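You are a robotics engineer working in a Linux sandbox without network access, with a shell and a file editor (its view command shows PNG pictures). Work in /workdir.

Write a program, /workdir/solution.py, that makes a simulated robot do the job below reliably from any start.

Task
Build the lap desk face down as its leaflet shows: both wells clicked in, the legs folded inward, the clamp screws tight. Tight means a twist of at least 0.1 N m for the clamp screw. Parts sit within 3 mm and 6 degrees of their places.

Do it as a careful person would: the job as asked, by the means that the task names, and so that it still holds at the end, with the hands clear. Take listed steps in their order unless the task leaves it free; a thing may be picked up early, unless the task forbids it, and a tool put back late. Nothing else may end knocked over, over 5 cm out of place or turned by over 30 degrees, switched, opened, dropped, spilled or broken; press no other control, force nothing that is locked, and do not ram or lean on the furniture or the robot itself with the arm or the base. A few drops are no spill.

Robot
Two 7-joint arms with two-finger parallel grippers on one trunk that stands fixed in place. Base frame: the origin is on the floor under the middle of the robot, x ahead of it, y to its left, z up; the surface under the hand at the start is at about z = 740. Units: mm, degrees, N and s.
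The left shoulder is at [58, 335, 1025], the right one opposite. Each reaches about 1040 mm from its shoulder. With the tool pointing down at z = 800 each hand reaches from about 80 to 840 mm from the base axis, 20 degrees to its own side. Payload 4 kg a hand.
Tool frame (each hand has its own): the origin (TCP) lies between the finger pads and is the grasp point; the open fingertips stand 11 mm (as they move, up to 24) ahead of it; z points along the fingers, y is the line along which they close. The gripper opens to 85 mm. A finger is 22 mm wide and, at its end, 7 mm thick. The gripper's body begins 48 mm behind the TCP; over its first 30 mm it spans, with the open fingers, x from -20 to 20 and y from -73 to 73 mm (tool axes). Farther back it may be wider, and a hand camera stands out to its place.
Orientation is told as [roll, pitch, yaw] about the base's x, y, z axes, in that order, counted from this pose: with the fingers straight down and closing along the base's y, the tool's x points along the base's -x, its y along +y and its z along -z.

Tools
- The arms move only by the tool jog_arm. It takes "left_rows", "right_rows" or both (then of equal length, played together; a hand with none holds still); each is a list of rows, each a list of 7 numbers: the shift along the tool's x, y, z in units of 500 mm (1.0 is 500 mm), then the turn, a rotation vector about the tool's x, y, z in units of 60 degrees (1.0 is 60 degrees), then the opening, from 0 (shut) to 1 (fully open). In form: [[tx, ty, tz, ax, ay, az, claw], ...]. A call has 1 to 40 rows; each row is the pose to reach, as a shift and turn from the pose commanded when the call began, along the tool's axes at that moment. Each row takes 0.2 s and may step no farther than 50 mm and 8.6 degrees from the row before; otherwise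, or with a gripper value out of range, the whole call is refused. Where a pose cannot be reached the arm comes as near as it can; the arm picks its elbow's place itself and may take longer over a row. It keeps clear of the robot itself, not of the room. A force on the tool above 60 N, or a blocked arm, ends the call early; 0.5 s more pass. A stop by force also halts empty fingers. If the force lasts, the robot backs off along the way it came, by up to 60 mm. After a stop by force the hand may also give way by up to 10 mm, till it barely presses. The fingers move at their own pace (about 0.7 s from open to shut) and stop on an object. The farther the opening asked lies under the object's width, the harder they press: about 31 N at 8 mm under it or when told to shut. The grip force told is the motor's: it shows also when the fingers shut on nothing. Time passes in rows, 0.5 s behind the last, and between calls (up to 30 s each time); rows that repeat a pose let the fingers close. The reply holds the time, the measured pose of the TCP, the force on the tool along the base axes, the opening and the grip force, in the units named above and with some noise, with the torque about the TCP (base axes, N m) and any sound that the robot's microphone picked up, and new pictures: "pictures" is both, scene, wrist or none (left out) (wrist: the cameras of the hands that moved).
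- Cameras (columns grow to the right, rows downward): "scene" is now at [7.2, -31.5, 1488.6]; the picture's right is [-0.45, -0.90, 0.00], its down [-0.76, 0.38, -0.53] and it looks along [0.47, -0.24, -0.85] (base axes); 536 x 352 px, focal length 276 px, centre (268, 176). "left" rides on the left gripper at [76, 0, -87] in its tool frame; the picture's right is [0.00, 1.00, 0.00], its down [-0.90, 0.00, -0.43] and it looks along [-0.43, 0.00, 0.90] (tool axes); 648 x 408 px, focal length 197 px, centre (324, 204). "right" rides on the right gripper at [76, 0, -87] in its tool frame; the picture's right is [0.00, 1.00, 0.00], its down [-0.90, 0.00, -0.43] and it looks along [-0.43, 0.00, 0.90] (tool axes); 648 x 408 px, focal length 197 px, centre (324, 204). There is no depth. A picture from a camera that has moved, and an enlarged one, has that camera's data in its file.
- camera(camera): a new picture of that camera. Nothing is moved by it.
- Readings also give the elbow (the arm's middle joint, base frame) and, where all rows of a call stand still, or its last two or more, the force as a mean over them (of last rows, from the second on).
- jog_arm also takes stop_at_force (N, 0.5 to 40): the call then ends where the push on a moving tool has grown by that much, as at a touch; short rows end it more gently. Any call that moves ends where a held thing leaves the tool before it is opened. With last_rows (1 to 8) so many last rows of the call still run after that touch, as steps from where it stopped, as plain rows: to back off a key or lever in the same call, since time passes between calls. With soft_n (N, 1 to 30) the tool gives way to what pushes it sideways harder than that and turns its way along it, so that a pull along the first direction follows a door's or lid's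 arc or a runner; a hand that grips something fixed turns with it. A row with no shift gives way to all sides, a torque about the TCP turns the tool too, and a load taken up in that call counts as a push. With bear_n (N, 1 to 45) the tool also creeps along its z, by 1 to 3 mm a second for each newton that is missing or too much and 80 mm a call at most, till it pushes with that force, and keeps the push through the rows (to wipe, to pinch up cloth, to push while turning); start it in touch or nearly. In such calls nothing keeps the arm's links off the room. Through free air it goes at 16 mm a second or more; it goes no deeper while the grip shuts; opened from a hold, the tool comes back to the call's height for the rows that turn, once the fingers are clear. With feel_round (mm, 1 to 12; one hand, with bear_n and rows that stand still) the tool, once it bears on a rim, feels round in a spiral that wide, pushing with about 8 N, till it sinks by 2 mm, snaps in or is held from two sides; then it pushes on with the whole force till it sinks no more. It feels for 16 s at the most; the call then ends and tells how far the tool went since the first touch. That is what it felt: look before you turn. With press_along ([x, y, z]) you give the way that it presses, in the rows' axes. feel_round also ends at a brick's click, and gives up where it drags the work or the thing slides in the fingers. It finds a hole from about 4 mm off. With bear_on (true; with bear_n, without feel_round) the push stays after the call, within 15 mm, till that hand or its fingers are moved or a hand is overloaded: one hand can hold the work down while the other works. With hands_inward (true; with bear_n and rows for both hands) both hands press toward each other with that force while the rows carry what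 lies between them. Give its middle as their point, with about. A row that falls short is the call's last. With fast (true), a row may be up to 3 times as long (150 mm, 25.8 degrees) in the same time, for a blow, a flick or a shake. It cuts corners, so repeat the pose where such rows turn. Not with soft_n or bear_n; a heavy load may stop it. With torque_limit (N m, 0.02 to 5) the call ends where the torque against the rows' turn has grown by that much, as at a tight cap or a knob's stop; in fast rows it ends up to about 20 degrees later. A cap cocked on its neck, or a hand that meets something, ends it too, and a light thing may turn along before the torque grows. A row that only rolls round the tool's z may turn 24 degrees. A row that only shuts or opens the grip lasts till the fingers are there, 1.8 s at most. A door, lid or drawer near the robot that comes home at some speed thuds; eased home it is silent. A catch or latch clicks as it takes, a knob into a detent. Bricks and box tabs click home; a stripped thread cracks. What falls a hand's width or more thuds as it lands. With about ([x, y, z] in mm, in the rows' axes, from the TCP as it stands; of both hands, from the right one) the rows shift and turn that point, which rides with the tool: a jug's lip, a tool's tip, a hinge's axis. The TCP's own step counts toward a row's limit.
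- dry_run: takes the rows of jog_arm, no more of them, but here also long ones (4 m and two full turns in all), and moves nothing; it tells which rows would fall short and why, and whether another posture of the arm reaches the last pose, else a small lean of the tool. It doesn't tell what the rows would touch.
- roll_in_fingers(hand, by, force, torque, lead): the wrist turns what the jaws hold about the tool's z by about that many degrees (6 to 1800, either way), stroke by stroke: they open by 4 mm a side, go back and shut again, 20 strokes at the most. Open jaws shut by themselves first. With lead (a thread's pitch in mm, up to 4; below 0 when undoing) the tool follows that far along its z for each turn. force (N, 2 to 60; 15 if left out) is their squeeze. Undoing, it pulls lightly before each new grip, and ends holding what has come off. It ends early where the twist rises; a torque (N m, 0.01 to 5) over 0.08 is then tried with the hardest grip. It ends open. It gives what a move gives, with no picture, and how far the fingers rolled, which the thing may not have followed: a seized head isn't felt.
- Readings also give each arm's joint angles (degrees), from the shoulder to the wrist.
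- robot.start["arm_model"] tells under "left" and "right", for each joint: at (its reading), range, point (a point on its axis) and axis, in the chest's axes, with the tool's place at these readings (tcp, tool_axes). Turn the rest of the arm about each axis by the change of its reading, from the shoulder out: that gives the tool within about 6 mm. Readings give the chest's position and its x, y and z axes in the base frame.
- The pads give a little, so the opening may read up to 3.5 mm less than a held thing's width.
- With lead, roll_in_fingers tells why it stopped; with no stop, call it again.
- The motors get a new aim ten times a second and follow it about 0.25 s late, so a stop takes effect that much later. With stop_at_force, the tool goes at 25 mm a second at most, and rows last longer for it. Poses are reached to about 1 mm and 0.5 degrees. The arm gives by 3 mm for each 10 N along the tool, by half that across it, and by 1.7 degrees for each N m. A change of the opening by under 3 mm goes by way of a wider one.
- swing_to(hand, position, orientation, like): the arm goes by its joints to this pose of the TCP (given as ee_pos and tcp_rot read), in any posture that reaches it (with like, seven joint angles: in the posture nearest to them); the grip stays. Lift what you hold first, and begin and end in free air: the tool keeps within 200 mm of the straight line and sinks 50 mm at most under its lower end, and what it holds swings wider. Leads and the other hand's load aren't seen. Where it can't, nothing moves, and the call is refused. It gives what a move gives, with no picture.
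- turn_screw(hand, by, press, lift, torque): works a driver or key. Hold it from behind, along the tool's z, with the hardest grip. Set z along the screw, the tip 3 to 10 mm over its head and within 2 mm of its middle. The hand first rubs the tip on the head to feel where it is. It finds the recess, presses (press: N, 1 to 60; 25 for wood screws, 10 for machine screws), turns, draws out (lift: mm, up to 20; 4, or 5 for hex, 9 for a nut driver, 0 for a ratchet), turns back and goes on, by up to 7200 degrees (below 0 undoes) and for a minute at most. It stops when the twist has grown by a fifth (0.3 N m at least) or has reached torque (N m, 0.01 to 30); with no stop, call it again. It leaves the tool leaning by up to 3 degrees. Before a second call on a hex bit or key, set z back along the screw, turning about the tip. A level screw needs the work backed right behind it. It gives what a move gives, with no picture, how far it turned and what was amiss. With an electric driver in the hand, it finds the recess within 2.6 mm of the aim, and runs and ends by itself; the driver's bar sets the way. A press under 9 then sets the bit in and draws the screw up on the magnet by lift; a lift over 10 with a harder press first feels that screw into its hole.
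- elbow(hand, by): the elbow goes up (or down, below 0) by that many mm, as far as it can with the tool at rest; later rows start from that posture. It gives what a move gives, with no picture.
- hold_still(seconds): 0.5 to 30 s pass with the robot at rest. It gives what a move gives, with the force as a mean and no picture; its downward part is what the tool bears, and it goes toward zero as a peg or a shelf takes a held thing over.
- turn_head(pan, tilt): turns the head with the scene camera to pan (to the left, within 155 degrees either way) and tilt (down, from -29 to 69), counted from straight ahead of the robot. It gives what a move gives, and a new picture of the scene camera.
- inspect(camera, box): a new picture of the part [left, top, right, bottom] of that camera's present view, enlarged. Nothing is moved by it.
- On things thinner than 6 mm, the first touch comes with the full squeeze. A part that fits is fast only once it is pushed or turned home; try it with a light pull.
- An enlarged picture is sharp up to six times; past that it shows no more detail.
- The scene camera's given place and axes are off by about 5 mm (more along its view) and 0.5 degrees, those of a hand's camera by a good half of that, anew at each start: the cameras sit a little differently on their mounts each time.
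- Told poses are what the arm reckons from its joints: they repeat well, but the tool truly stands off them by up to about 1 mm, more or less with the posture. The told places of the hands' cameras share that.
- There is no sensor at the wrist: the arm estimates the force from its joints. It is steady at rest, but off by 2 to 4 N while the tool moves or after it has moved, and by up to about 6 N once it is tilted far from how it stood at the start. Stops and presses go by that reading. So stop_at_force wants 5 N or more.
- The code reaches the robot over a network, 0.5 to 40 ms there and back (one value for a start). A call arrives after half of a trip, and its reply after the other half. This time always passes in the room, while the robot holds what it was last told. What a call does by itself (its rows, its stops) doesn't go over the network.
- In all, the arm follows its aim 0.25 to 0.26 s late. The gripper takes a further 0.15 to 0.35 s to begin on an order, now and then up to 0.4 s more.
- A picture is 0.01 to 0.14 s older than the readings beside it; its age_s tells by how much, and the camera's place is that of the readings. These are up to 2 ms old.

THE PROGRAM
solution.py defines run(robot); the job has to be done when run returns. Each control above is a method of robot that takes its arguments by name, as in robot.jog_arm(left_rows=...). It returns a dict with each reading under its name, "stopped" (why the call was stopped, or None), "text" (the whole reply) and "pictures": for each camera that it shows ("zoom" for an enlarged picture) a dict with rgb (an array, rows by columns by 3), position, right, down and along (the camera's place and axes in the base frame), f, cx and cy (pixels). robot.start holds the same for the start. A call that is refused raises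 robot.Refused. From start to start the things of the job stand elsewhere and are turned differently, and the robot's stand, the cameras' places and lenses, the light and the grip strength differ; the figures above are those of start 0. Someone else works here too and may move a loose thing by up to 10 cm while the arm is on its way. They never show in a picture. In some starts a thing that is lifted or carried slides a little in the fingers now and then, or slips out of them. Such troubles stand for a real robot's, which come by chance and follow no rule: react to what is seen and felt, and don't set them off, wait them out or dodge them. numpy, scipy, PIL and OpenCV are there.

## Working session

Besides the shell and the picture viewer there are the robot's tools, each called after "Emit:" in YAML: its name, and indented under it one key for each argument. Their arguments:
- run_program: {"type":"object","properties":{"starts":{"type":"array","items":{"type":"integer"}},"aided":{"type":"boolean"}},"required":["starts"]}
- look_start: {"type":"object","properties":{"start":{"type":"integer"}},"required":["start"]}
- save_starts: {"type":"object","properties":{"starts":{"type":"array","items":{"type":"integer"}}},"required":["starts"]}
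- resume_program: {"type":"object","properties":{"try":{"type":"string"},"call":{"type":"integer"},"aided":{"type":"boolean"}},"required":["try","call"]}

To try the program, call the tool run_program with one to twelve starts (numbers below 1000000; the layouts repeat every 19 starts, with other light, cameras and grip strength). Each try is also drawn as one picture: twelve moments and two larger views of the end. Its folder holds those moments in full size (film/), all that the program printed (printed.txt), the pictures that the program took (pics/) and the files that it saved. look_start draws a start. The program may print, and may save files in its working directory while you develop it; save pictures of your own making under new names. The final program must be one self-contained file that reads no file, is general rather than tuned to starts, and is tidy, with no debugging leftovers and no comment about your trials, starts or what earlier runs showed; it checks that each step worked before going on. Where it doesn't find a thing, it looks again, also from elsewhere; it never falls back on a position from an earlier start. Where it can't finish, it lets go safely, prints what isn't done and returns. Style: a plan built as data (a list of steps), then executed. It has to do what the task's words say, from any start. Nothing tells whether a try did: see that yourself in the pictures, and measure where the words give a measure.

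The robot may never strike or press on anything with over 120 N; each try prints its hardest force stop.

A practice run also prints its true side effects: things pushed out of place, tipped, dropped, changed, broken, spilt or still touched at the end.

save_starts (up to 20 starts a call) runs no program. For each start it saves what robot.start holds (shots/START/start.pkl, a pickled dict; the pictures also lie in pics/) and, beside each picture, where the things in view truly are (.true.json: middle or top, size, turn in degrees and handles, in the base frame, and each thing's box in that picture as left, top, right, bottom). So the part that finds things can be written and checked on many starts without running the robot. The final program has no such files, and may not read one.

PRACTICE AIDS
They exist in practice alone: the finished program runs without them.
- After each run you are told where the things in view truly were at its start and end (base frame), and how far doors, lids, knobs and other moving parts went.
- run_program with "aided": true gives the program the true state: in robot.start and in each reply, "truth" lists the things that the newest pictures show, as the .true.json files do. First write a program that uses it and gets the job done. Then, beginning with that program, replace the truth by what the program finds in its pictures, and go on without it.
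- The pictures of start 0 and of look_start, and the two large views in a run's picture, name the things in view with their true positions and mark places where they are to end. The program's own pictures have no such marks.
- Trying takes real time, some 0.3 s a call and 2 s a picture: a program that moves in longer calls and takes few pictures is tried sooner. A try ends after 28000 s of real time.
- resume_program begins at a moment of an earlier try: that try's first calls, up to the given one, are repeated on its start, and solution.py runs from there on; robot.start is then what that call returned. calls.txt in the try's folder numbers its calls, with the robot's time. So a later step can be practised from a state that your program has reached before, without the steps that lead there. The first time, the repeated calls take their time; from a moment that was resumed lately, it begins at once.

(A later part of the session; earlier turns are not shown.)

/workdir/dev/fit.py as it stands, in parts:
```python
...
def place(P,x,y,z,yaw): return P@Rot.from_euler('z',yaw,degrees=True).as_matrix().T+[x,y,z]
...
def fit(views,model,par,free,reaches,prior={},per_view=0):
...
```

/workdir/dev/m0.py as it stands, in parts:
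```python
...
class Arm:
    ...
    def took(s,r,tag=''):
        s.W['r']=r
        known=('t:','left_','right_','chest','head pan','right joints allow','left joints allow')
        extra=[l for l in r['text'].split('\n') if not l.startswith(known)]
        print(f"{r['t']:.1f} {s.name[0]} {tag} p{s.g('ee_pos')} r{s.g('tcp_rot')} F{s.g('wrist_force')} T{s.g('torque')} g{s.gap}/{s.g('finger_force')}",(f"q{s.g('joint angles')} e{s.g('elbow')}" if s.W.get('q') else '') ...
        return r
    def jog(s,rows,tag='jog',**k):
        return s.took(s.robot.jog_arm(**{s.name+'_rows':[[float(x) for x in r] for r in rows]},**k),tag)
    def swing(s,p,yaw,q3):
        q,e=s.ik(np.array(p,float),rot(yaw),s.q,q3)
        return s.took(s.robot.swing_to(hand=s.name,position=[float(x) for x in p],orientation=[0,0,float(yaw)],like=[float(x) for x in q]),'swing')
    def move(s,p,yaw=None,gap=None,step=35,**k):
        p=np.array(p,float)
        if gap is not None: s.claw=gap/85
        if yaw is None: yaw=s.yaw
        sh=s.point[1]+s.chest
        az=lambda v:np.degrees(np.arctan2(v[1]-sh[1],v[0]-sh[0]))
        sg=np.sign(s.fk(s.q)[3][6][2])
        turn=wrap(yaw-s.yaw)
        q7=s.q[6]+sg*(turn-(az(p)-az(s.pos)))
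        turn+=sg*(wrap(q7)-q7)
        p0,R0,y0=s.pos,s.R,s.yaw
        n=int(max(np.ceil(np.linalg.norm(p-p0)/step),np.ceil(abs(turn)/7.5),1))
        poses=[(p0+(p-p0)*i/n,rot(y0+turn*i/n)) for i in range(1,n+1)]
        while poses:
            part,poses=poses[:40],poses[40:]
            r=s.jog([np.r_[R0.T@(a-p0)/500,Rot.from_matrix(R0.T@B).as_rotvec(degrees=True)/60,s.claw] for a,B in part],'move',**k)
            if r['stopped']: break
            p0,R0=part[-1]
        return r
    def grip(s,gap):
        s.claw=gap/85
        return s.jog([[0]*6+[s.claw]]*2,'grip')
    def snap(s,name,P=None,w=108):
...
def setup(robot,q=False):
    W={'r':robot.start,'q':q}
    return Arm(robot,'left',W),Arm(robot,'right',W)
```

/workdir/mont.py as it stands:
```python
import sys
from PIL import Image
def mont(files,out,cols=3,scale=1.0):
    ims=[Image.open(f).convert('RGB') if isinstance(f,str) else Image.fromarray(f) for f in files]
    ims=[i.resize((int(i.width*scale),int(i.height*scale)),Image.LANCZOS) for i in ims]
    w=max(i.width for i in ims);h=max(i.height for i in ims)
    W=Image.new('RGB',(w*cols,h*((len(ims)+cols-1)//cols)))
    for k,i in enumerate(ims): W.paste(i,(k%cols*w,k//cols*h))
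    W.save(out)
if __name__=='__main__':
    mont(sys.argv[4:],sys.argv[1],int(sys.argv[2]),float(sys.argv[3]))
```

```bash
cd /workdir; R=runs/005_start0; sed -n 4,6p $R/printed.txt; grep -E "hold|jog|stop" $R/printed.txt | head -50| grep -vE "grip|move.*far: [0-9]+$" | cut -c1-260 | sed 's/ T\[[^]]*\]//; s/ r\[[^]]*\]//'; python3 mont.py v/a.png 3 .8 $R/{f85,f50,f40,f24,f11,f0,pen1,cray1,cray2,sc0,sc1,leg0}.png
```

```text
0 [[0.3, 0.1, -0.1], [0.3, 0.1, -0.2], [1.5, 0.3, -0.1], [1.9, -0.6, 0.1], [1.9, -0.4, -0.1], [1.9, -0.5, 0.0], [1.9, -0.5, 0.0], [1.4, 0.7, -0.1], [0.6, 0.0, 0.1], [0.7, -0.0, -0.1], [0.6, 0.0, 0.0], [0.6, 0.0, 0.0], [-0.5, -0.3, 0.0], [0.6, 0.2, -0.1], [1.5, 0.4, 0.1], [0.4, -0.1, -0.2], [-0.5, -0.5, 0.0], [-0.8, 0.5, -0.2], [-1.8, 0.2, -0.2], [-1.7, 0.3, -0.2]]
1 [[0.0, -0.1, 0.0], [0.0, -0.1, 0.0], [1.0, 0.4, -0.0], [0.3, 1.3, -0.1], [0.3, 1.2, -0.0], [0.4, 1.3, -0.1], [0.4, 1.3, -0.1], [0.9, 0.2, -0.2], [0.9, 0.3, -0.3], [0.1, -0.1, -0.2], [0.8, -0.9, 0.0], [0.8, -0.8, -0.2], [0.8, -0.8, -0.1], [0.1, 0.3, -0.2], [0.9, 0.5, -0.1], [0.0, -0.1, -0.2], [0.4, -1.0, 0.0], [0.3, -2.6, 0.0], [0.0, -2.5, -0.1], [0.0, -2.5, 0.0]]
2 [[0.0, 0.0, 0.0], [-0.0, -0.1, 1.1], [-0.0, -0.1, 1.0], [-0.0, -0.1, 1.0], [-0.0, -0.1, 1.0], [-0.0, -0.1, 1.0], [-0.0, -0.1, 1.0], [-0.0, -0.1, 1.0], [-0.0, -0.1, 1.0], [0.2, 0.4, -0.3], [0.2, 0.3, -0.1], [0.2, 0.3, -0.1], [0.1, 0.2, -1.2], [0.3, 0.5, 0.4], [0.2, 0.3, 1.6], [0.3, 0.2, 0.4], [0.6, 0.3, -0.7], [0.3, 0.4, -1.9], [0.3, 0.3, -1.7], [0.3, 0.3, -1.7]]
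58.8 r move p[336.5, -109.3, 762.8] F[-1.4, 1.1, 1.1] g85.2/0.3  stopped in row 25 (right hand): the force on the tool changed by as much as was asked; the commanded pose now lies on the row's line, as far along as the
59.8 r hold p[336.7, -109.3, 762.8] F[-0.8, 1.9, 0.7] g85.2/0.2 
60.9 r jog p[336.7, -109.2, 762.6] F[-0.5, -0.8, 5.2] g85.2/0.7 
62.0 r jog p[336.7, -109.2, 762.6] F[-2.6, -1.4, 10.1] g85.5/0.9 
69.2 r move p[336.2, -109.1, 772.4] F[-1.5, -1.0, -1.1] g50.4/0.0  stopped in row 19 (right hand): the force on the tool changed by as much as was asked; the commanded pose now lies on the row's line, as far along as the
70.3 r hold p[336.5, -108.8, 772.4] F[-0.3, -1.0, -1.6] g50.4/0.4 
71.4 r jog p[336.5, -108.8, 772.4] F[-0.2, -1.3, 3.2] g50.4/0.1 
72.5 r jog p[336.7, -108.8, 772.3] F[-0.9, -2.1, 8.0] g50.7/0.9 
79.7 r move p[336.2, -109.6, 774.3] F[-0.7, 0.1, -0.1] g40.5/0.0  stopped in row 18 (right hand): the force on the tool changed by as much as was asked; the commanded pose now lies on the row's line, as far along as the t
80.7 r hold p[336.0, -109.6, 774.3] F[-0.7, -0.1, -0.6] g40.5/0.1 
81.8 r jog p[335.9, -109.6, 774.2] F[0.1, -0.9, 3.5] g40.5/0.1 
82.9 r jog p[336.1, -109.6, 774.2] F[-1.3, -0.3, 8.2] g40.8/0.6 
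90.0 r move p[336.5, -108.8, 775.7] F[-0.3, -0.3, -0.3] g24.3/0.1  stopped in row 17 (right hand): the force on the tool changed by as much as was asked; the commanded pose now lies on the row's line, as far along as the 
91.0 r hold p[336.6, -108.7, 775.7] F[-0.9, -0.2, -1.4] g24.3/0.0 
92.1 r jog p[336.6, -108.8, 775.6] F[-0.5, 0.7, 2.8] g24.3/0.7 
93.2 r jog p[336.7, -108.7, 775.6] F[-1.3, 0.6, 7.8] g24.3/0.5 
100.0 r move p[336.3, -109.3, 776.2] F[0.0, 0.8, -0.2] g10.8/0.1  stopped in row 17 (right hand): the force on the tool changed by as much as was asked; the commanded pose now lies on the row's line, as far along as the
101.0 r hold p[336.3, -109.4, 776.2] F[0.0, 1.1, -0.6] g10.8/0.1 
102.1 r jog p[336.4, -109.4, 776.2] F[-0.7, 0.1, 4.8] g10.8/0.0 
103.2 r jog p[336.4, -109.4, 776.2] F[-0.9, -0.8, 9.9] g10.8/0.1 
110.1 r move p[336.0, -109.0, 775.7] F[0.1, 1.3, -1.4] g0.0/24.8  stopped in row 17 (right hand): the force on the tool changed by as much as was asked; the commanded pose now lies on the row's line, as far along as the 
111.1 r hold p[336.0, -109.1, 775.7] F[0.4, 0.7, -2.2] g0.0/25.4 
112.2 r jog p[336.0, -109.1, 775.7] F[-0.4, 0.2, 2.9] g0.0/25.2 
113.4 r jog p[336.0, -109.1, 775.7] F[-1.5, -0.8, 8.6] g0.0/20.3 
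117.1 r jog p[336.1, -109.1, 896.4] F[-1.1, -1.1, -2.1] g84.9/0.0 
119.6 r jog p[336.1, -109.3, 895.6] F[-0.4, 1.6, 0.0] g84.9/0.2 
121.5 r jog p[336.3, -108.9, 896.0] F[0.6, -0.3, -0.3] g84.9/0.0 
123.5 r jog p[336.0, -109.2, 896.1] F[1.7, 0.2, -0.7] g84.9/0.0 
125.7 r jog p[336.4, -108.7, 896.8] F[-0.3, -0.1, -2.0] g84.9/0.2 
127.6 r jog p[335.7, -108.3, 895.8] F[-1.9, -0.2, -1.8] g84.9/0.0 
```

View /workdir/v/a.png

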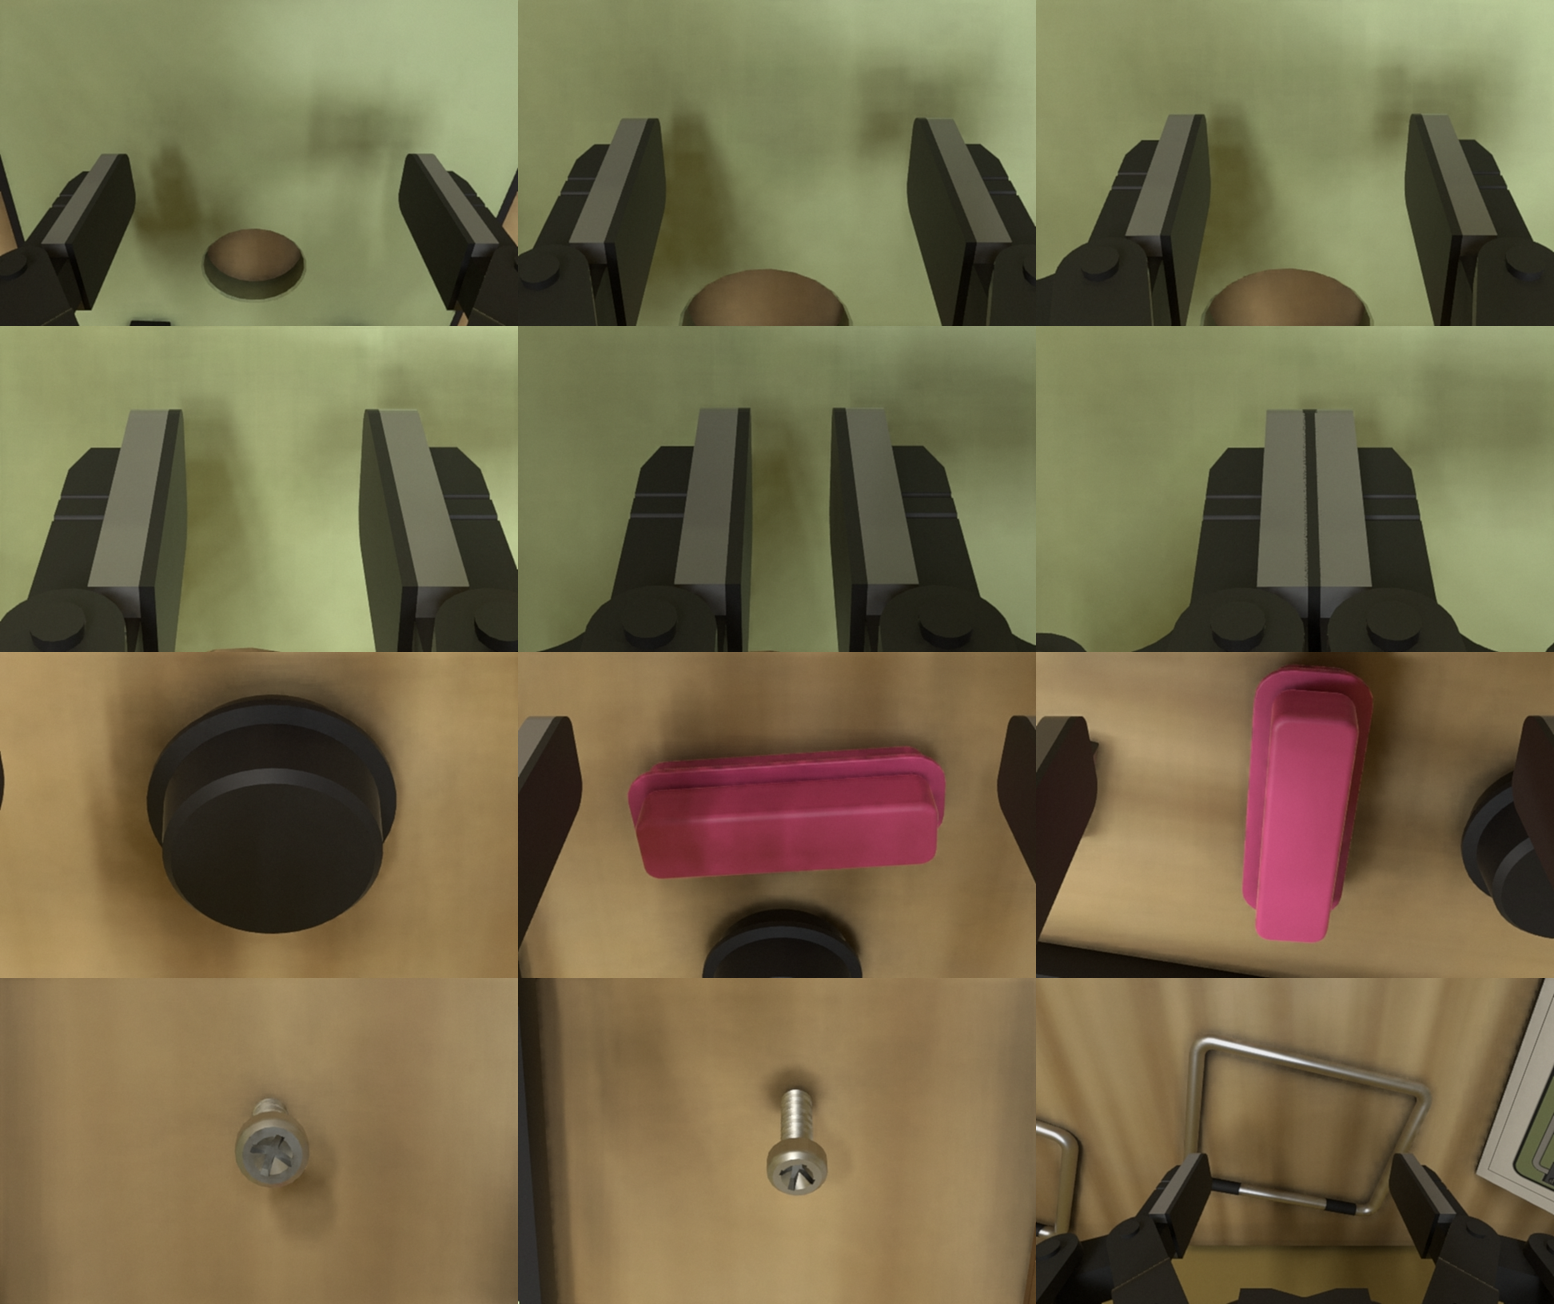

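```bash
cd /workdir; cat > t.py <<'E'
from dev.fit import *
from mont import mont
src=open('dev/board_model.py').read() if 0 else None
views=[V(f'runs/004_start0/{n}.pkl') for n in 'b0 b1 b2 b3 k0 k1 k2 k3 c3 l1 l2'.split()]+[V(f'runs/005_start0/{n}.pkl') for n in 't0 t1 t2 t4 t5'.split()]
def model(p):
    h=p['h'];G=[[rr(p['a'],p['b'],p['r'],h)],[rr(p['pr'],p['pr'],p['pr'],h,(p['px'],p['py']),10)],[rr(p['sa'],p['sb'],p['sr'],h,(p['sx'],p['sy']))]]
    for sx in(1,-1):
        for sy in(1,-1):
            y=sy*p['by']
            box=lambda x,y,a,b,z0,z1:np.r_[rr(a,b,.5,h+z0,(x,y),2),rr(a,b,.5,h+z1,(x,y),2)]
            G.append([box(sx*p['ix'],y,p['ia'],p['ib'],0,p['bh']),box(sx*p['ox'],y,p['oa'],p['ob'],0,p['bh'])]+[box(sx*p['ox'],y+s*(p['ob']-p['cw']),p['oa'],p['cw'],p['bh'],p['ch']) for s in(1,-1)])
            if p.get('hr'): G.append([rr(p['hr'],p['hr'],p['hr'],h+p['bh'],(sx*p['hx'],y))])
    return [[place(S,p['x'],p['y'],740,p['yaw']) for S in g] for g in G]
par=pickle.load(open('dev/par.pkl','rb'));par.update(h=12,k1=.3,k2=.7,k6=0)
par,ims=fit(views,model,par,[k for k in par if k!='k6'],[2,1,.7,.5],per_view=.3)
p2,ims=fit(views,model,par,[k for k in par],[.7,.5],per_view=.3)
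K={k:v for k,v in par.items() if k[0]=='k'}
ci=lambda r,z:rr(r,r,r,z,n=10)
out=[]
def go(names,m,p,fixed=()):
    vs=[V(f'runs/{n}.pkl') for n in names]
    M=lambda p:[[place(S,p['x'],p['y'],740+par['h']-12,p.get('yaw',0)) for S in g] for g in m(p)]
    q,ims=fit(vs,M,dict(p,**K),[k for k in('x','y','yaw') if k in p],[3,2])
    q,ims=fit(vs,M,q,[k for k in p if k not in fixed],[2,1.5,1,.7,.5,.5],per_view=.1,prior={k:(v,1) for k,v in p.items()});out.extend(ims[:3])
n=lambda s,k=3:[f'005_start0/{s}{i}' for i in range(k)]
go(n('pen')+['004_start0/w0','004_start0/c2'],lambda p:[[np.r_[ci(p['r0'],0),ci(p['r0'],p['z1'])],np.r_[ci(28,p['z1']),ci(28,p['z2'])],np.r_[ci(p['r2'],p['z2']),ci(p['r3'],p['H']-1.5),ci(p['r3']-1.5,p['H'])]]],dict(x=535,y=-247,r0=24,z1=8,z2=10,r2=23,r3=22,H=27))
go(n('cray')+['004_start0/c1','004_start0/s2'],lambda p:[[np.r_[rr(12,42,6,0),rr(12,42,6,p['z1'])],np.r_[rr(16,46,p['r'],p['z1']),rr(16,46,p['r'],p['z2'])],np.r_[rr(p['a']+1,p['b']+1,4,p['z2']),rr(p['a'],p['b'],p['r2'],p['H'])]]],dict(x=536,y=-169,yaw=-85,r=9,z1=8,z2=10,a=10,b=40,r2=3,H=25))
go(n('cl')+['004_start0/c0','004_start0/s1'],lambda p:[[np.r_[rr(p['a'],p['b'],.5,0,n=2),rr(p['a'],p['b'],.5,p['H'],n=2)]],[ci(p['r1'],p['H'])+[p['h1'],0,0]],[ci(p['r2'],p['H'])+[p['h2'],0,0]]],dict(x=522,y=-94,yaw=-7,a=20,b=10,H=9,r1=3.3,r2=3.3,h1=12.5,h2=-12.5))
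go(n('sc')+['004_start0/s0'],lambda p:[[np.r_[ci(p['r0'],0),ci(p['r0'],p['z1'])],np.r_[ci(p['r1'],p['z1']),ci(p['r1'],p['H']-1.5),ci(p['r1']-1,p['H'])]]],dict(x=503,y=0,r0=3,r1=5.5,z1=16,H=21))
mont(out,'v/a.png',4,.7)
E
time python3 t.py
```

```text
{'x': 335.48, 'y': -109.14, 'yaw': -93.66, 'h': 12.29, 'a': 166.27, 'b': 106.4, 'r': 18.05, 'pr': 24.34, 'px': 77.31, 'py': -0.04, 'sa': 12.28, 'sb': 42.19, 'sr': 6.28, 'sx': -78.0, 'sy': 0.05, 'by': 51.99, 'ix': 127.31, 'ia': 7.13, 'ib': 10.43, 'bh': 9.91, 'ox': 153.45, 'oa': 7.68, 'ob': 13.47, 'cw': 1.43, 'ch': 13.16, 'k0': -1.54, 'k1': 0.77, 'k2': 1.15, 'k3': -0.16, 'k4': -0.18, 'k5': 0.22, 'hr': 3.22, 'hx': 152.52}
[(358, 0.17, 0.06), (325, 0.15, -0.01), (353, 0.22, 0.12), (310, 0.19, 0.07), (222, 0.16, 0.04), (341, 0.16, -0.03), (256, 0.22, -0.07), (238, 0.21, -0.01), (125, 0.13, 0.05), (287, 0.12, 0.0), (350, 0.08, 0.01), (323, 0.12, 0.04), (299, 0.14, 0.05), (295, 0.15, 0.1), (230, 0.14, 0.04), (288, 0.11, -0.01)]
[[0.19, 0.23, 0.14], [0.78, 0.24, 0.35], [-0.31, 0.03, 0.05], [0.13, -0.15, -0.07], [-0.01, -0.15, 0.06], [0.27, -0.11, 0.33], [-0.11, 0.04, 0.01], [-0.16, -0.46, -0.1], [0.1, 0.11, -0.44], [-0.13, -0.27, -0.05], [-0.02, 0.21, 0.06], [-0.14, 0.29, 0.02], [-0.02, -0.0, -0.09], [0.08, 0.01, -0.42], [-0.44, -0.04, 0.18], [-0.02, -0.01, -0.06]]
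{'x': 335.52, 'y': -109.1, 'yaw': -93.66, 'h': 12.18, 'a': 166.21, 'b': 106.36, 'r': 18.06, 'pr': 24.32, 'px': 77.3, 'py': -0.04, 'sa': 12.29, 'sb': 42.16, 'sr': 6.27, 'sx': -77.92, 'sy': 0.05, 'by': 51.98, 'ix': 127.23, 'ia': 7.13, 'ib': 10.43, 'bh': 9.93, 'ox': 153.39, 'oa': 7.69, 'ob': 13.48, 'cw': 1.43, 'ch': 13.17, 'k0': -1.52, 'k1': 0.58, 'k2': 0.52, 'k3': -0.2, 'k4': -0.18, 'k5': 0.22, 'k6': 0.42, 'hr': 3.14, 'hx': 152.58}
[(356, 0.16, 0.07), (326, 0.16, 0.01), (349, 0.21, 0.12), (309, 0.18, 0.08), (222, 0.15, 0.03), (340, 0.16, -0.02), (257, 0.2, -0.09), (235, 0.2, -0.01), (124, 0.09, 0.03), (287, 0.14, -0.02), (346, 0.08, 0.0), (321, 0.11, 0.05), (299, 0.13, 0.06), (295, 0.15, 0.09), (230, 0.12, 0.07), (288, 0.1, -0.0)]
[[0.31, 0.23, 0.04], [0.77, 0.19, 0.29], [-0.4, -0.02, -0.03], [0.06, -0.17, -0.11], [0.07, -0.15, 0.09], [0.29, -0.1, 0.34], [-0.08, 0.04, 0.03], [-0.16, -0.38, -0.08], [0.12, 0.27, -0.31], [-0.16, -0.29, 0.06], [-0.05, 0.19, 0.15], [-0.16, 0.25, -0.03], [-0.07, -0.0, -0.05], [0.1, -0.01, -0.4], [-0.46, -0.08, 0.06], [-0.02, 0.0, -0.06]]
{'x': 534.7, 'y': -246.67}
[(201, 2.22, -1.07), (178, 1.88, 1.1), (168, 5.07, -3.13), (224, 1.15, -1.15), (62, 4.26, 4.05)]
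{'x': 534.75, 'y': -246.43, 'r0': 23.07, 'z1': 8.78, 'z2': 10.8, 'r2': 23.0, 'r3': 22.96, 'H': 26.37}
[(196, 0.19, -0.08), (183, 0.2, 0.07), (180, 0.23, 0.01), (227, 0.17, 0.05), (67, 0.27, 0.15)]
[[0.19, 0.77, 0.03], [0.31, 0.14, -0.21], [-0.16, -0.19, 0.71], [-0.18, -0.02, -0.09], [-0.06, -0.13, 0.21]]
{'x': 535.74, 'y': -168.48, 'yaw': -85.22}
[(232, 0.59, 0.59), (178, 2.43, 2.43), (175, 1.2, 0.3), (131, 1.64, 1.38), (70, 3.07, -3.07)]
{'x': 535.78, 'y': -168.42, 'yaw': -85.19, 'r': 10.12, 'z1': 9.36, 'z2': 10.02, 'a': 10.61, 'b': 40.55, 'r2': 4.66, 'H': 23.62}
[(232, 0.15, 0.01), (194, 0.27, 0.0), (162, 0.31, -0.05), (132, 0.32, 0.06), (78, 0.2, -0.1)]
[[-0.1, 0.03, -0.0], [-0.05, 0.16, -0.16], [0.0, -0.16, 0.02], [0.17, -0.19, 0.2], [-0.01, 0.14, -0.44]]
{'x': 522.27, 'y': -93.4, 'yaw': -7.08}
[(263, 1.32, 0.82), (231, 1.34, 0.23), (219, 2.88, -0.1), (251, 2.15, -0.06), (217, 3.67, 1.84)]
{'x': 522.19, 'y': -93.77, 'yaw': -7.25, 'a': 19.94, 'b': 9.87, 'H': 8.52, 'r1': 3.48, 'r2': 3.46, 'h1': 12.59, 'h2': -12.6}
[(260, 0.18, -0.02), (229, 0.27, 0.21), (205, 0.3, -0.09), (250, 0.18, -0.12), (210, 0.22, 0.12)]
[[0.1, 0.06, 0.01], [-0.19, -0.22, 0.03], [0.02, -0.2, 0.02], [0.3, 0.74, 0.03], [-0.18, 0.11, -0.56]]
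{'x': 502.56, 'y': -0.12}
[(50, 2.29, 2.29), (67, 7.3, 7.29), (73, 0.97, 0.58), (59, 7.83, 7.83)]
{'x': 502.71, 'y': -0.3, 'r0': 2.91, 'r1': 5.47, 'z1': 15.78, 'H': 19.94}
[(48, 0.35, -0.1), (72, 0.34, 0.08), (73, 0.26, 0.02), (37, 1.18, 0.24)]
[[-0.23, -0.17, 0.05], [0.89, -0.01, -0.0], [-0.04, 0.21, 0.0], [0.06, -0.02, 0.01]]
real	0m41.819s
user	0m51.834s
sys	0m0.635s
```

View /workdir/v/a.png

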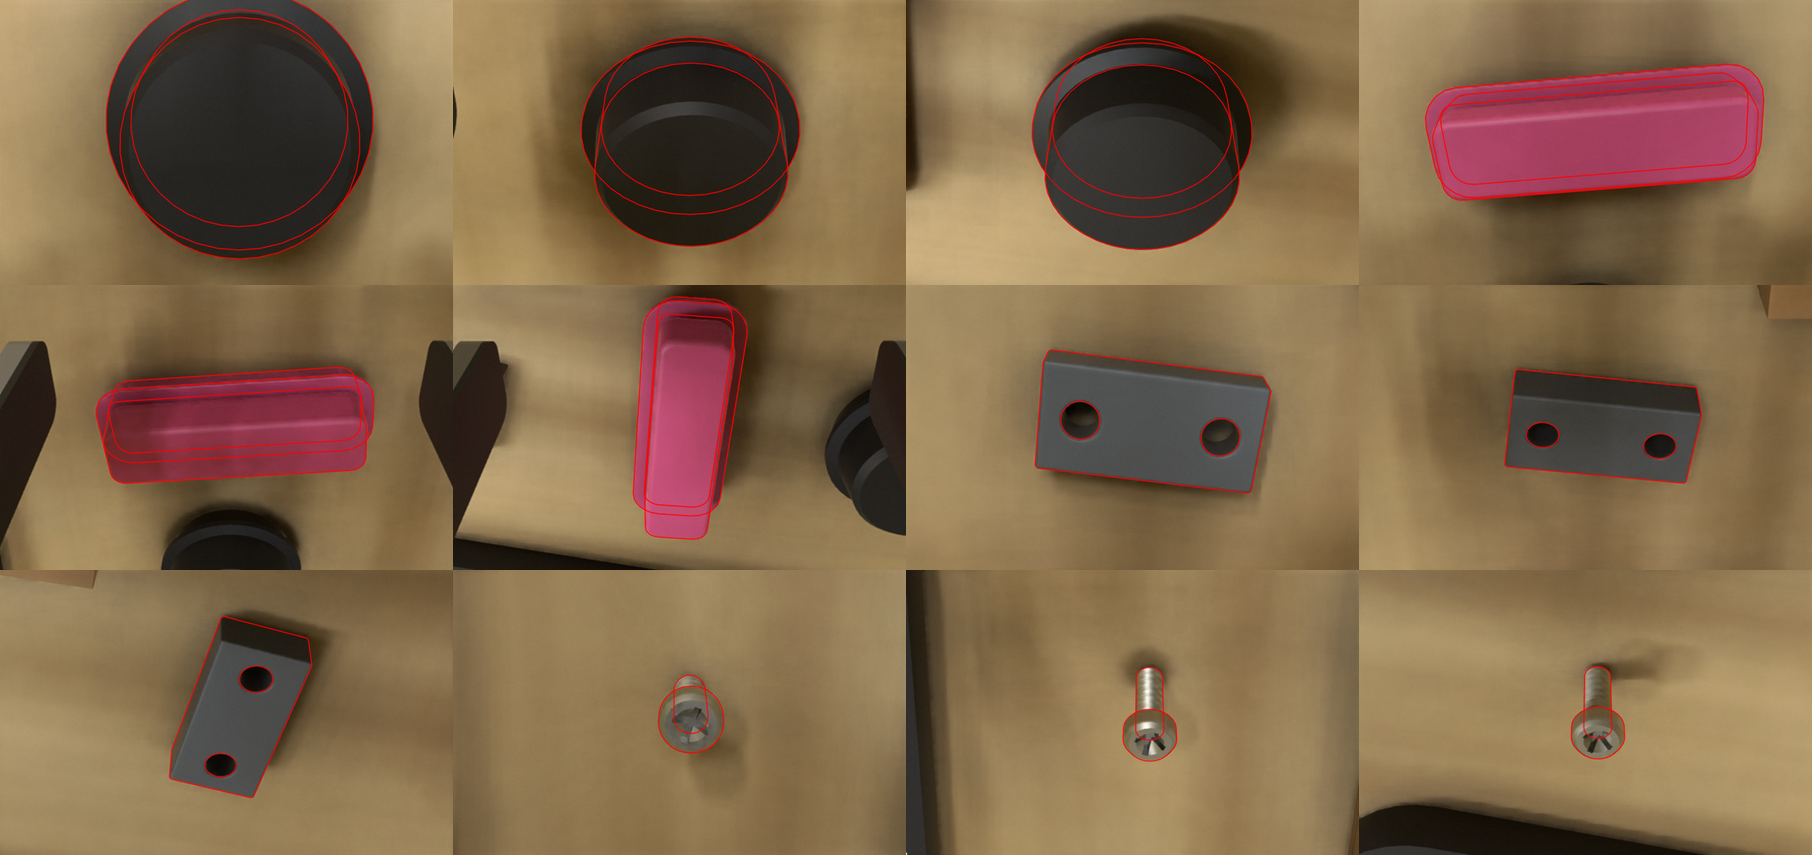

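```bash
cd /workdir
python3 - <<'E'
s=open('dev/m0.py').read()
s=s.replace("for i in range(1,n+1)]\n        while","for i in list(range(1,n+1))+[n,n]]\n        while")
s=s.replace("*extra)","*[e[:200] for e in extra if not e.startswith('stops so')])")
open('dev/m0.py','w').write(s)
E
cat > dev/e.py <<'E'
tip=lambda g:np.interp(g,[0,11,24,40,50,85],[24,24.2,23.6,22.2,20.4,10.7])
BY=-93.66
def B(x,y): return np.array([335.5,-109.1])+Rot.from_euler('z',BY,degrees=True).as_matrix()[:2,:2]@[x,y]
def run(robot):
    L,R=setup(robot,False)
    L.move([480,400,1050])
    R.swing([400,-109,950],-90,0)
    def pick(n,xy,yaw,w,z):
        R.move([*xy,820],yaw,gap=w+14);R.move([*xy,740+z+tip(w)],yaw,step=10);R.move([*xy,740+z+tip(w)],yaw)
        R.grip(0);R.snap(n+'0',R.pos-[0,0,25],162 if n!='leg' else 648)
        R.move([*xy,820],yaw,step=10);R.snap(n+'1',R.pos-[0,0,25],162 if n!='leg' else 648)
    def put(n,xy,yaw,w,z,above,bear):
        R.move([*xy,820],yaw);R.move([*xy,z+tip(w)+above],yaw,step=10);R.move([*xy,z+tip(w)+above],yaw);R.snap(n+'2',R.pos-[0,0,25],162 if n!='leg' else 648)
        R.move([*xy,z+tip(w)-4],yaw,step=2,stop_at_force=6)
        for b in bear: R.jog([[0]*7]*5,'bear',bear_n=b)
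        R.snap(n+'3',R.pos-[0,0,25],162 if n!='leg' else 648)
    def leave(n,w):
        R.grip(w+12);p=R.pos;R.move([p[0],p[1],820],step=10);R.snap(n+'4',p-[0,0,25],162 if n!='leg' else 648)
    pick('pen',[534.75,-246.43],-90,46,14);put('pen',B(77.4,0),-90,46,743+14,12,[10,20,30]);leave('pen',46)
    pick('cr',[535.78,-168.42],-85.19-90,22,13);put('cr',B(-78,0),BY-90,22,743+13,12,[10,20,30]);leave('cr',22)
    a=np.radians(-103)
    pick('leg',np.array([612,-414])-60*np.array([np.cos(a),np.sin(a)]),-103,10,1.5);put('leg',B(-140,0),BY,10,753.5,22,[8]);leave('leg',10)
    pick('cl',[522.2,-93.7],-97.25,40,2);put('cl',B(-140,52),BY-90,40,764,12,[8]);leave('cl',40)
    pick('sc',[502.7,-.3],-90,11,17);put('sc',B(-152.6,52),-90,11,740+30.6+1,20,[5,10])
    R.took(robot.roll_in_fingers(hand='right',by=720,force=15,torque=0.15,lead=1.0),'roll')
    R.snap('sc4',R.pos-[0,0,25])
E
cat dev/m0.py dev/e.py > solution.py
```

```text
(no output)
```

Emit:
run_program:
  starts: [0]
  aided: true

```text
start 0: the program ran to its end; ended at 175 s after 91 calls; force stops 0; side effects: none; picture: runs/006_start0/film.png
truly, at the start (base frame, mm): desk board middle [336.0, -109.0, 755.0], turned -94.0 degrees; folding leg middle [335.0, -434.0, 745.0], turned -115.0 degrees; folding leg middle [612.0, -414.0, 745.0], turned -103.0 degrees; leg clamp middle [389.0, 153.0, 744.0], turned 158.0 degrees; leg clamp middle [522.0, -94.0, 744.0], turned -7.0 degrees; leg clamp middle [507.0, 103.0, 744.0], turned 104.0 degrees; leg clamp middle [611.0, 143.0, 744.0], turned -54.0 degrees; clamp screw middle [465.0, 117.0, 751.0], turned 125.0 degrees; clamp screw middle [663.0, -279.0, 751.0], turned -66.0 degrees; clamp screw middle [503.0, 0.0, 751.0], turned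 69.0 degrees; clamp screw middle [627.0, -212.0, 751.0], turned 61.0 degrees; pen well middle [535.0, -247.0, 753.0], turned 98.0 degrees; crayon well middle [536.0, -169.0, 752.0], turned -85.0 degrees; bangle middle [525.0, 250.0, 747.0], turned 130.0 degrees; bangle middle [520.0, 345.0, 747.0], turned -150.0 degrees; bangle middle [620.0, 250.0, 747.0], turned -173.0 degrees
truly, at the end (base frame, mm): desk board middle [336.0, -109.0, 755.0], turned -93.0 degrees; folding leg middle [618.0, -417.0, 745.0], turned -103.0 degrees; leg clamp middle [389.0, 153.0, 744.0], turned 158.0 degrees; leg clamp middle [396.0, 27.0, 767.0], turned -94.0 degrees; leg clamp middle [507.0, 103.0, 744.0], turned 104.0 degrees; leg clamp middle [611.0, 143.0, 744.0], turned -54.0 degrees; clamp screw middle [465.0, 117.0, 751.0], turned 125.0 degrees; clamp screw middle [663.0, -279.0, 751.0], turned -66.0 degrees; clamp screw middle [397.0, 40.0, 769.0], turned 66.0 degrees; clamp screw middle [627.0, -212.0, 751.0], turned 61.0 degrees; pen well middle [623.0, -262.0, 753.0], turned 102.0 degrees; crayon well middle [340.0, -32.0, 756.0], turned -94.0 degrees; screw holder middle [570.0, 0.0, 746.0], turned -90.0 degrees; bangle middle [525.0, 250.0, 747.0], turned 130.0 degrees; assembly screwdriver middle [677.0, -76.0, 755.0], turned -85.0 degrees; bangle middle [520.0, 345.0, 747.0], turned -150.0 degrees
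0.12] g39.9/30.7 
93.4 r move p[522.1, -93.7, 819.7] r[0.1, -0.1, -97.3] F[0.1, 0.5, 0.0] T[0.0, 0.09, -0.09] g39.9/31.0 
96.8 r move p[396.7, 27.9, 820.3] r[-0.3, 0.0, 176.4] F[0.1, -0.4, 0.4] T[0.19, 0.06, 0.01] g39.9/30.5 
98.3 r move p[396.2, 27.0, 798.1] r[-0.3, 0.0, 176.4] F[-0.6, 0.2, -0.8] T[0.13, 0.06, -0.05] g39.9/30.8 
99.4 r move p[396.3, 27.2, 798.2] r[0.2, -0.2, 175.9] F[-0.1, -0.1, -0.1] T[0.24, 0.03, 0.02] g39.9/30.8 
101.8 r move p[396.3, 28.0, 787.8] r[0.1, 0.2, 176.3] F[-0.3, -0.2, 0.7] T[0.21, -0.02, -0.01] g39.9/30.7  stopped in row 9 (right hand): the force on the tool changed by as much as was asked; the commanded pose now lies on the row's line, as far along as the tool got
103.3 r bear p[396.3, 28.0, 787.6] r[-0.1, 0.2, 176.3] F[-1.1, -2.4, 7.1] T[0.19, 0.15, -0.01] g39.9/30.5 
105.1 r grip p[396.3, 27.9, 787.7] r[-0.1, 0.1, 176.3] F[0.3, -0.6, -0.9] T[0.26, 0.07, -0.09] g51.9/0.1 
106.8 r move p[396.2, 27.0, 815.6] r[-0.1, 0.1, 176.3] F[-2.1, 0.5, -2.1] T[0.04, -0.23, -0.08] g51.9/0.0 
110.4 r move p[503.5, 0.7, 820.0] r[-0.2, -0.1, -89.8] F[1.2, 0.2, -1.3] T[0.02, 0.15, -0.11] g24.9/0.1 
112.1 r move p[502.2, -0.6, 781.3] r[0.2, -0.3, -89.8] F[-0.5, 0.7, 0.1] T[-0.04, -0.11, 0.03] g24.9/0.1 
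113.2 r move p[502.7, -0.6, 781.1] r[0.0, 0.3, -90.3] F[-0.3, -0.4, 0.9] T[0.1, -0.01, 0.04] g24.9/0.1 
114.7 r grip p[502.7, -0.6, 781.1] r[0.0, 0.3, -90.3] F[-0.6, -0.6, 0.2] T[0.12, -0.04, 0.02] g10.5/30.9 
116.5 r move p[503.1, -0.0, 820.4] r[-0.1, -0.1, -89.8] F[0.4, -0.9, 0.1] T[0.07, 0.21, -0.09] g10.5/31.1 
118.2 r move p[396.9, 39.5, 819.8] r[-0.2, -0.1, -89.8] F[-0.3, 0.5, -1.5] T[0.02, -0.01, 0.01] g10.5/30.7 
119.3 r move p[397.1, 40.9, 815.5] r[0.5, 0.2, -90.2] F[0.3, 1.3, -1.4] T[-0.08, 0.01, -0.04] g10.5/30.2 
120.5 r move p[397.1, 39.4, 815.7] r[-0.2, -0.1, -90.3] F[-0.2, 1.2, -2.1] T[-0.15, 0.05, -0.03] g10.5/30.5 
123.0 r move p[397.2, 39.6, 801.9] r[-0.2, 0.0, -89.8] F[-1.3, 0.6, 0.7] T[-0.05, -0.08, -0.03] g10.5/31.2  stopped in row 10 (right hand): the force on the tool changed by as much as was asked; the commanded pose now lies on the row's line, as far along as the tool got
124.5 r bear p[397.2, 39.7, 801.9] r[-0.1, 0.0, -89.8] F[-1.3, 0.0, 3.6] T[-0.15, 0.0, 0.01] g10.5/30.7 
126.0 r bear p[397.2, 39.7, 801.9] r[-0.1, 0.0, -89.8] F[-3.0, -0.9, 8.6] T[-0.25, -0.04, 0.07] g10.5/31.2 
175.0 r roll p[396.7, 39.1, 800.4] r[0.2, 0.0, 90.4] F[-0.5, 0.3, -1.4] T[0.05, -0.04, -0.03] g16.5/0.1  fingers rolled: 720.0 strokes: 5
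```

```bash
cd /workdir; R=runs/006_start0; cat $R/printed.txt | sed 's/ r\[[^]]*\]//; s/(right hand).*asked.*//' | head -48; python3 mont.py v/a.png 4 .7 $R/{pen,cr,leg,cl,sc}[1-4].png
```

```text
1.9 l move p[479.9, 400.3, 1049.9] F[0.4, 0.5, 0.5] T[-0.1, 0.09, -0.12] g85.2/0.0 
6.9 r swing p[400.2, -109.1, 949.4] F[-0.5, -0.2, 0.7] T[0.03, -0.15, -0.05] g85.2/0.0 
9.2 r move p[534.3, -246.7, 821.3] F[-0.2, 0.4, -1.5] T[0.01, -0.01, 0.0] g60.0/0.1 
11.1 r move p[534.5, -246.7, 774.9] F[-0.2, 1.2, 0.0] T[-0.12, -0.06, 0.05] g60.0/0.0 
12.2 r move p[534.4, -246.7, 774.8] F[-0.4, -0.7, -0.9] T[0.13, -0.06, 0.01] g60.0/0.1 
13.9 r grip p[534.6, -246.3, 774.8] F[-0.5, -0.9, 0.7] T[0.19, -0.08, 0.02] g0.0/25.5 
15.9 r move p[535.6, -246.5, 820.5] F[-0.5, 0.1, -1.1] T[0.03, 0.14, -0.08] g0.0/25.4 
18.2 r move p[330.7, -185.7, 820.8] F[0.4, 0.3, -0.8] T[0.09, 0.15, -0.01] g0.0/25.3 
19.9 r move p[330.1, -186.4, 790.3] F[0.5, -0.6, -0.2] T[0.03, 0.09, -0.04] g0.0/25.2 
21.1 r move p[331.0, -186.9, 790.5] F[-0.9, 0.5, 0.4] T[-0.11, -0.07, -0.04] g0.0/25.3 
23.8 r move p[330.6, -185.9, 773.3] F[-0.6, 0.8, -1.0] T[-0.04, -0.07, 0.06] g0.0/24.5 
25.3 r bear p[330.3, -185.7, 763.9] F[-1.8, -1.2, 10.6] T[0.13, -0.07, -0.06] g0.0/24.7 
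26.8 r bear p[330.3, -185.7, 763.9] F[-3.3, -1.8, 19.2] T[0.11, -0.05, -0.08] g0.0/25.6 
28.4 r bear p[330.3, -185.7, 763.8] F[-4.7, -3.0, 31.9] T[0.08, 0.03, -0.08] g0.0/25.3 
31.0 r grip p[330.8, -186.0, 764.4] F[-1.0, 0.4, 0.4] T[0.01, -0.07, -0.01] g60.0/0.2 
33.1 r move p[329.9, -185.5, 808.1] F[-0.9, -0.1, -2.5] T[-0.01, -0.07, -0.19] g57.6/0.0 
36.5 r move p[536.2, -169.2, 820.0] F[-0.8, -0.8, -1.5] T[0.12, -0.13, -0.02] g35.7/0.0 
38.4 r move p[535.8, -167.9, 777.0] F[-0.8, 1.7, -1.7] T[-0.19, -0.06, -0.05] g35.7/0.1 
39.5 r move p[535.3, -168.7, 776.1] F[0.2, 1.7, -0.8] T[-0.07, 0.04, -0.01] g35.7/0.1 
40.8 r grip p[535.3, -168.6, 776.2] F[0.3, 1.9, -1.4] T[-0.09, 0.06, 0.0] g21.9/31.3 
42.7 r move p[536.6, -168.3, 820.6] F[0.0, -1.2, -0.6] T[0.27, 0.0, -0.07] g21.9/30.4 
45.1 r move p[340.7, -31.1, 820.0] F[0.4, -1.3, 1.0] T[0.36, 0.14, -0.01] g21.9/30.8 
46.6 r move p[340.5, -31.6, 791.9] F[-1.3, 0.0, -1.3] T[0.06, -0.16, 0.09] g21.9/30.5 
47.7 r move p[340.8, -30.8, 791.8] F[-0.3, 0.2, -2.2] T[-0.05, -0.01, -0.04] g21.9/30.9 
50.2 r move p[340.1, -31.3, 779.4] F[-0.9, 0.5, -0.9] T[0.19, -0.01, -0.05] g21.9/30.4  heard: snap stopped in row 10 
51.7 r bear p[340.1, -31.3, 779.4] F[-1.9, -0.9, 8.3] T[0.09, 0.07, -0.03] g21.9/30.6 
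53.2 r bear p[340.1, -31.2, 779.4] F[-3.6, -3.7, 20.7] T[0.03, 0.17, -0.03] g21.9/30.8 
54.7 r bear p[340.1, -31.2, 779.3] F[-4.6, -6.3, 29.8] T[0.04, 0.32, -0.03] g21.9/30.7 
56.7 r grip p[340.2, -31.2, 779.3] F[-0.1, -0.4, -0.5] T[0.2, 0.04, 0.08] g33.9/0.1 
58.6 r move p[340.2, -31.6, 807.1] F[-0.1, 1.1, -0.9] T[-0.03, 0.02, 0.03] g33.9/0.0 
62.2 r move p[625.3, -355.3, 820.4] F[0.1, 0.4, -0.3] T[-0.04, 0.03, -0.11] g24.0/0.1 
64.3 r move p[626.2, -355.3, 773.3] F[-4.4, 0.1, 12.5] T[0.12, 0.2, 0.06] g24.9/2.5 
65.4 r move p[626.5, -355.3, 773.2] F[-6.0, 1.2, 24.4] T[0.21, 0.51, 0.0] g25.2/4.5 
67.3 r grip p[627.9, -355.0, 773.5] F[-3.8, 0.7, 25.5] T[0.19, 0.41, 0.02] g0.0/21.2 
68.5 r move p[624.1, -356.6, 776.6] F[-0.1, -0.4, -1.6] T[0.06, -0.04, -0.01] g0.0/24.4  stopped in row 4 (right hand): the held thing left the tool; the commanded pose is now the measured one
72.3 r move p[343.9, 30.6, 820.6] F[-0.1, 0.2, -0.7] T[0.01, 0.02, 0.06] g0.0/25.0 
73.8 r move p[344.1, 30.9, 799.8] F[-0.4, 0.2, 0.4] T[0.07, 0.07, -0.06] g0.0/24.7 
74.9 r move p[345.3, 30.4, 799.9] F[0.0, 0.1, -0.1] T[0.13, 0.1, -0.03] g0.0/24.7 
78.7 r move p[344.7, 30.6, 775.3] F[-0.6, 0.2, 2.9] T[-0.07, 0.13, 0.03] g0.0/21.2 
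80.2 r bear p[344.7, 30.6, 775.3] F[-1.8, -1.3, 7.2] T[-0.14, 0.1, 0.03] g0.0/21.2 
82.0 r grip p[344.6, 30.5, 775.5] F[-0.7, 0.5, -0.8] T[0.0, -0.01, 0.01] g21.9/0.0 
83.9 r move p[344.1, 30.1, 815.4] F[-0.7, -0.2, -1.1] T[0.19, -0.04, -0.07] g21.9/0.1 
86.2 r move p[521.3, -93.8, 820.7] F[0.7, 0.3, -2.5] T[-0.01, 0.16, -0.07] g54.0/0.1 
88.3 r move p[522.2, -94.4, 764.5] F[-1.3, 0.7, -1.4] T[0.0, -0.07, 0.12] g54.0/0.1 
89.5 r move p[522.5, -93.5, 764.8] F[-0.6, -0.2, -0.8] T[0.16, 0.03, 0.14] g54.0/0.0 
91.3 r grip p[522.4, -93.5, 764.9] F[-1.0, -0.1, -1.2] T[0.14, -0.03, 0.12] g39.9/30.7 
93.4 r move p[522.1, -93.7, 819.7] F[0.1, 0.5, 0.0] T[0.0, 0.09, -0.09] g39.9/31.0 
96.8 r move p[396.7, 27.9, 820.3] F[0.1, -0.4, 0.4] T[0.19, 0.06, 0.01] g39.9/30.5 
```

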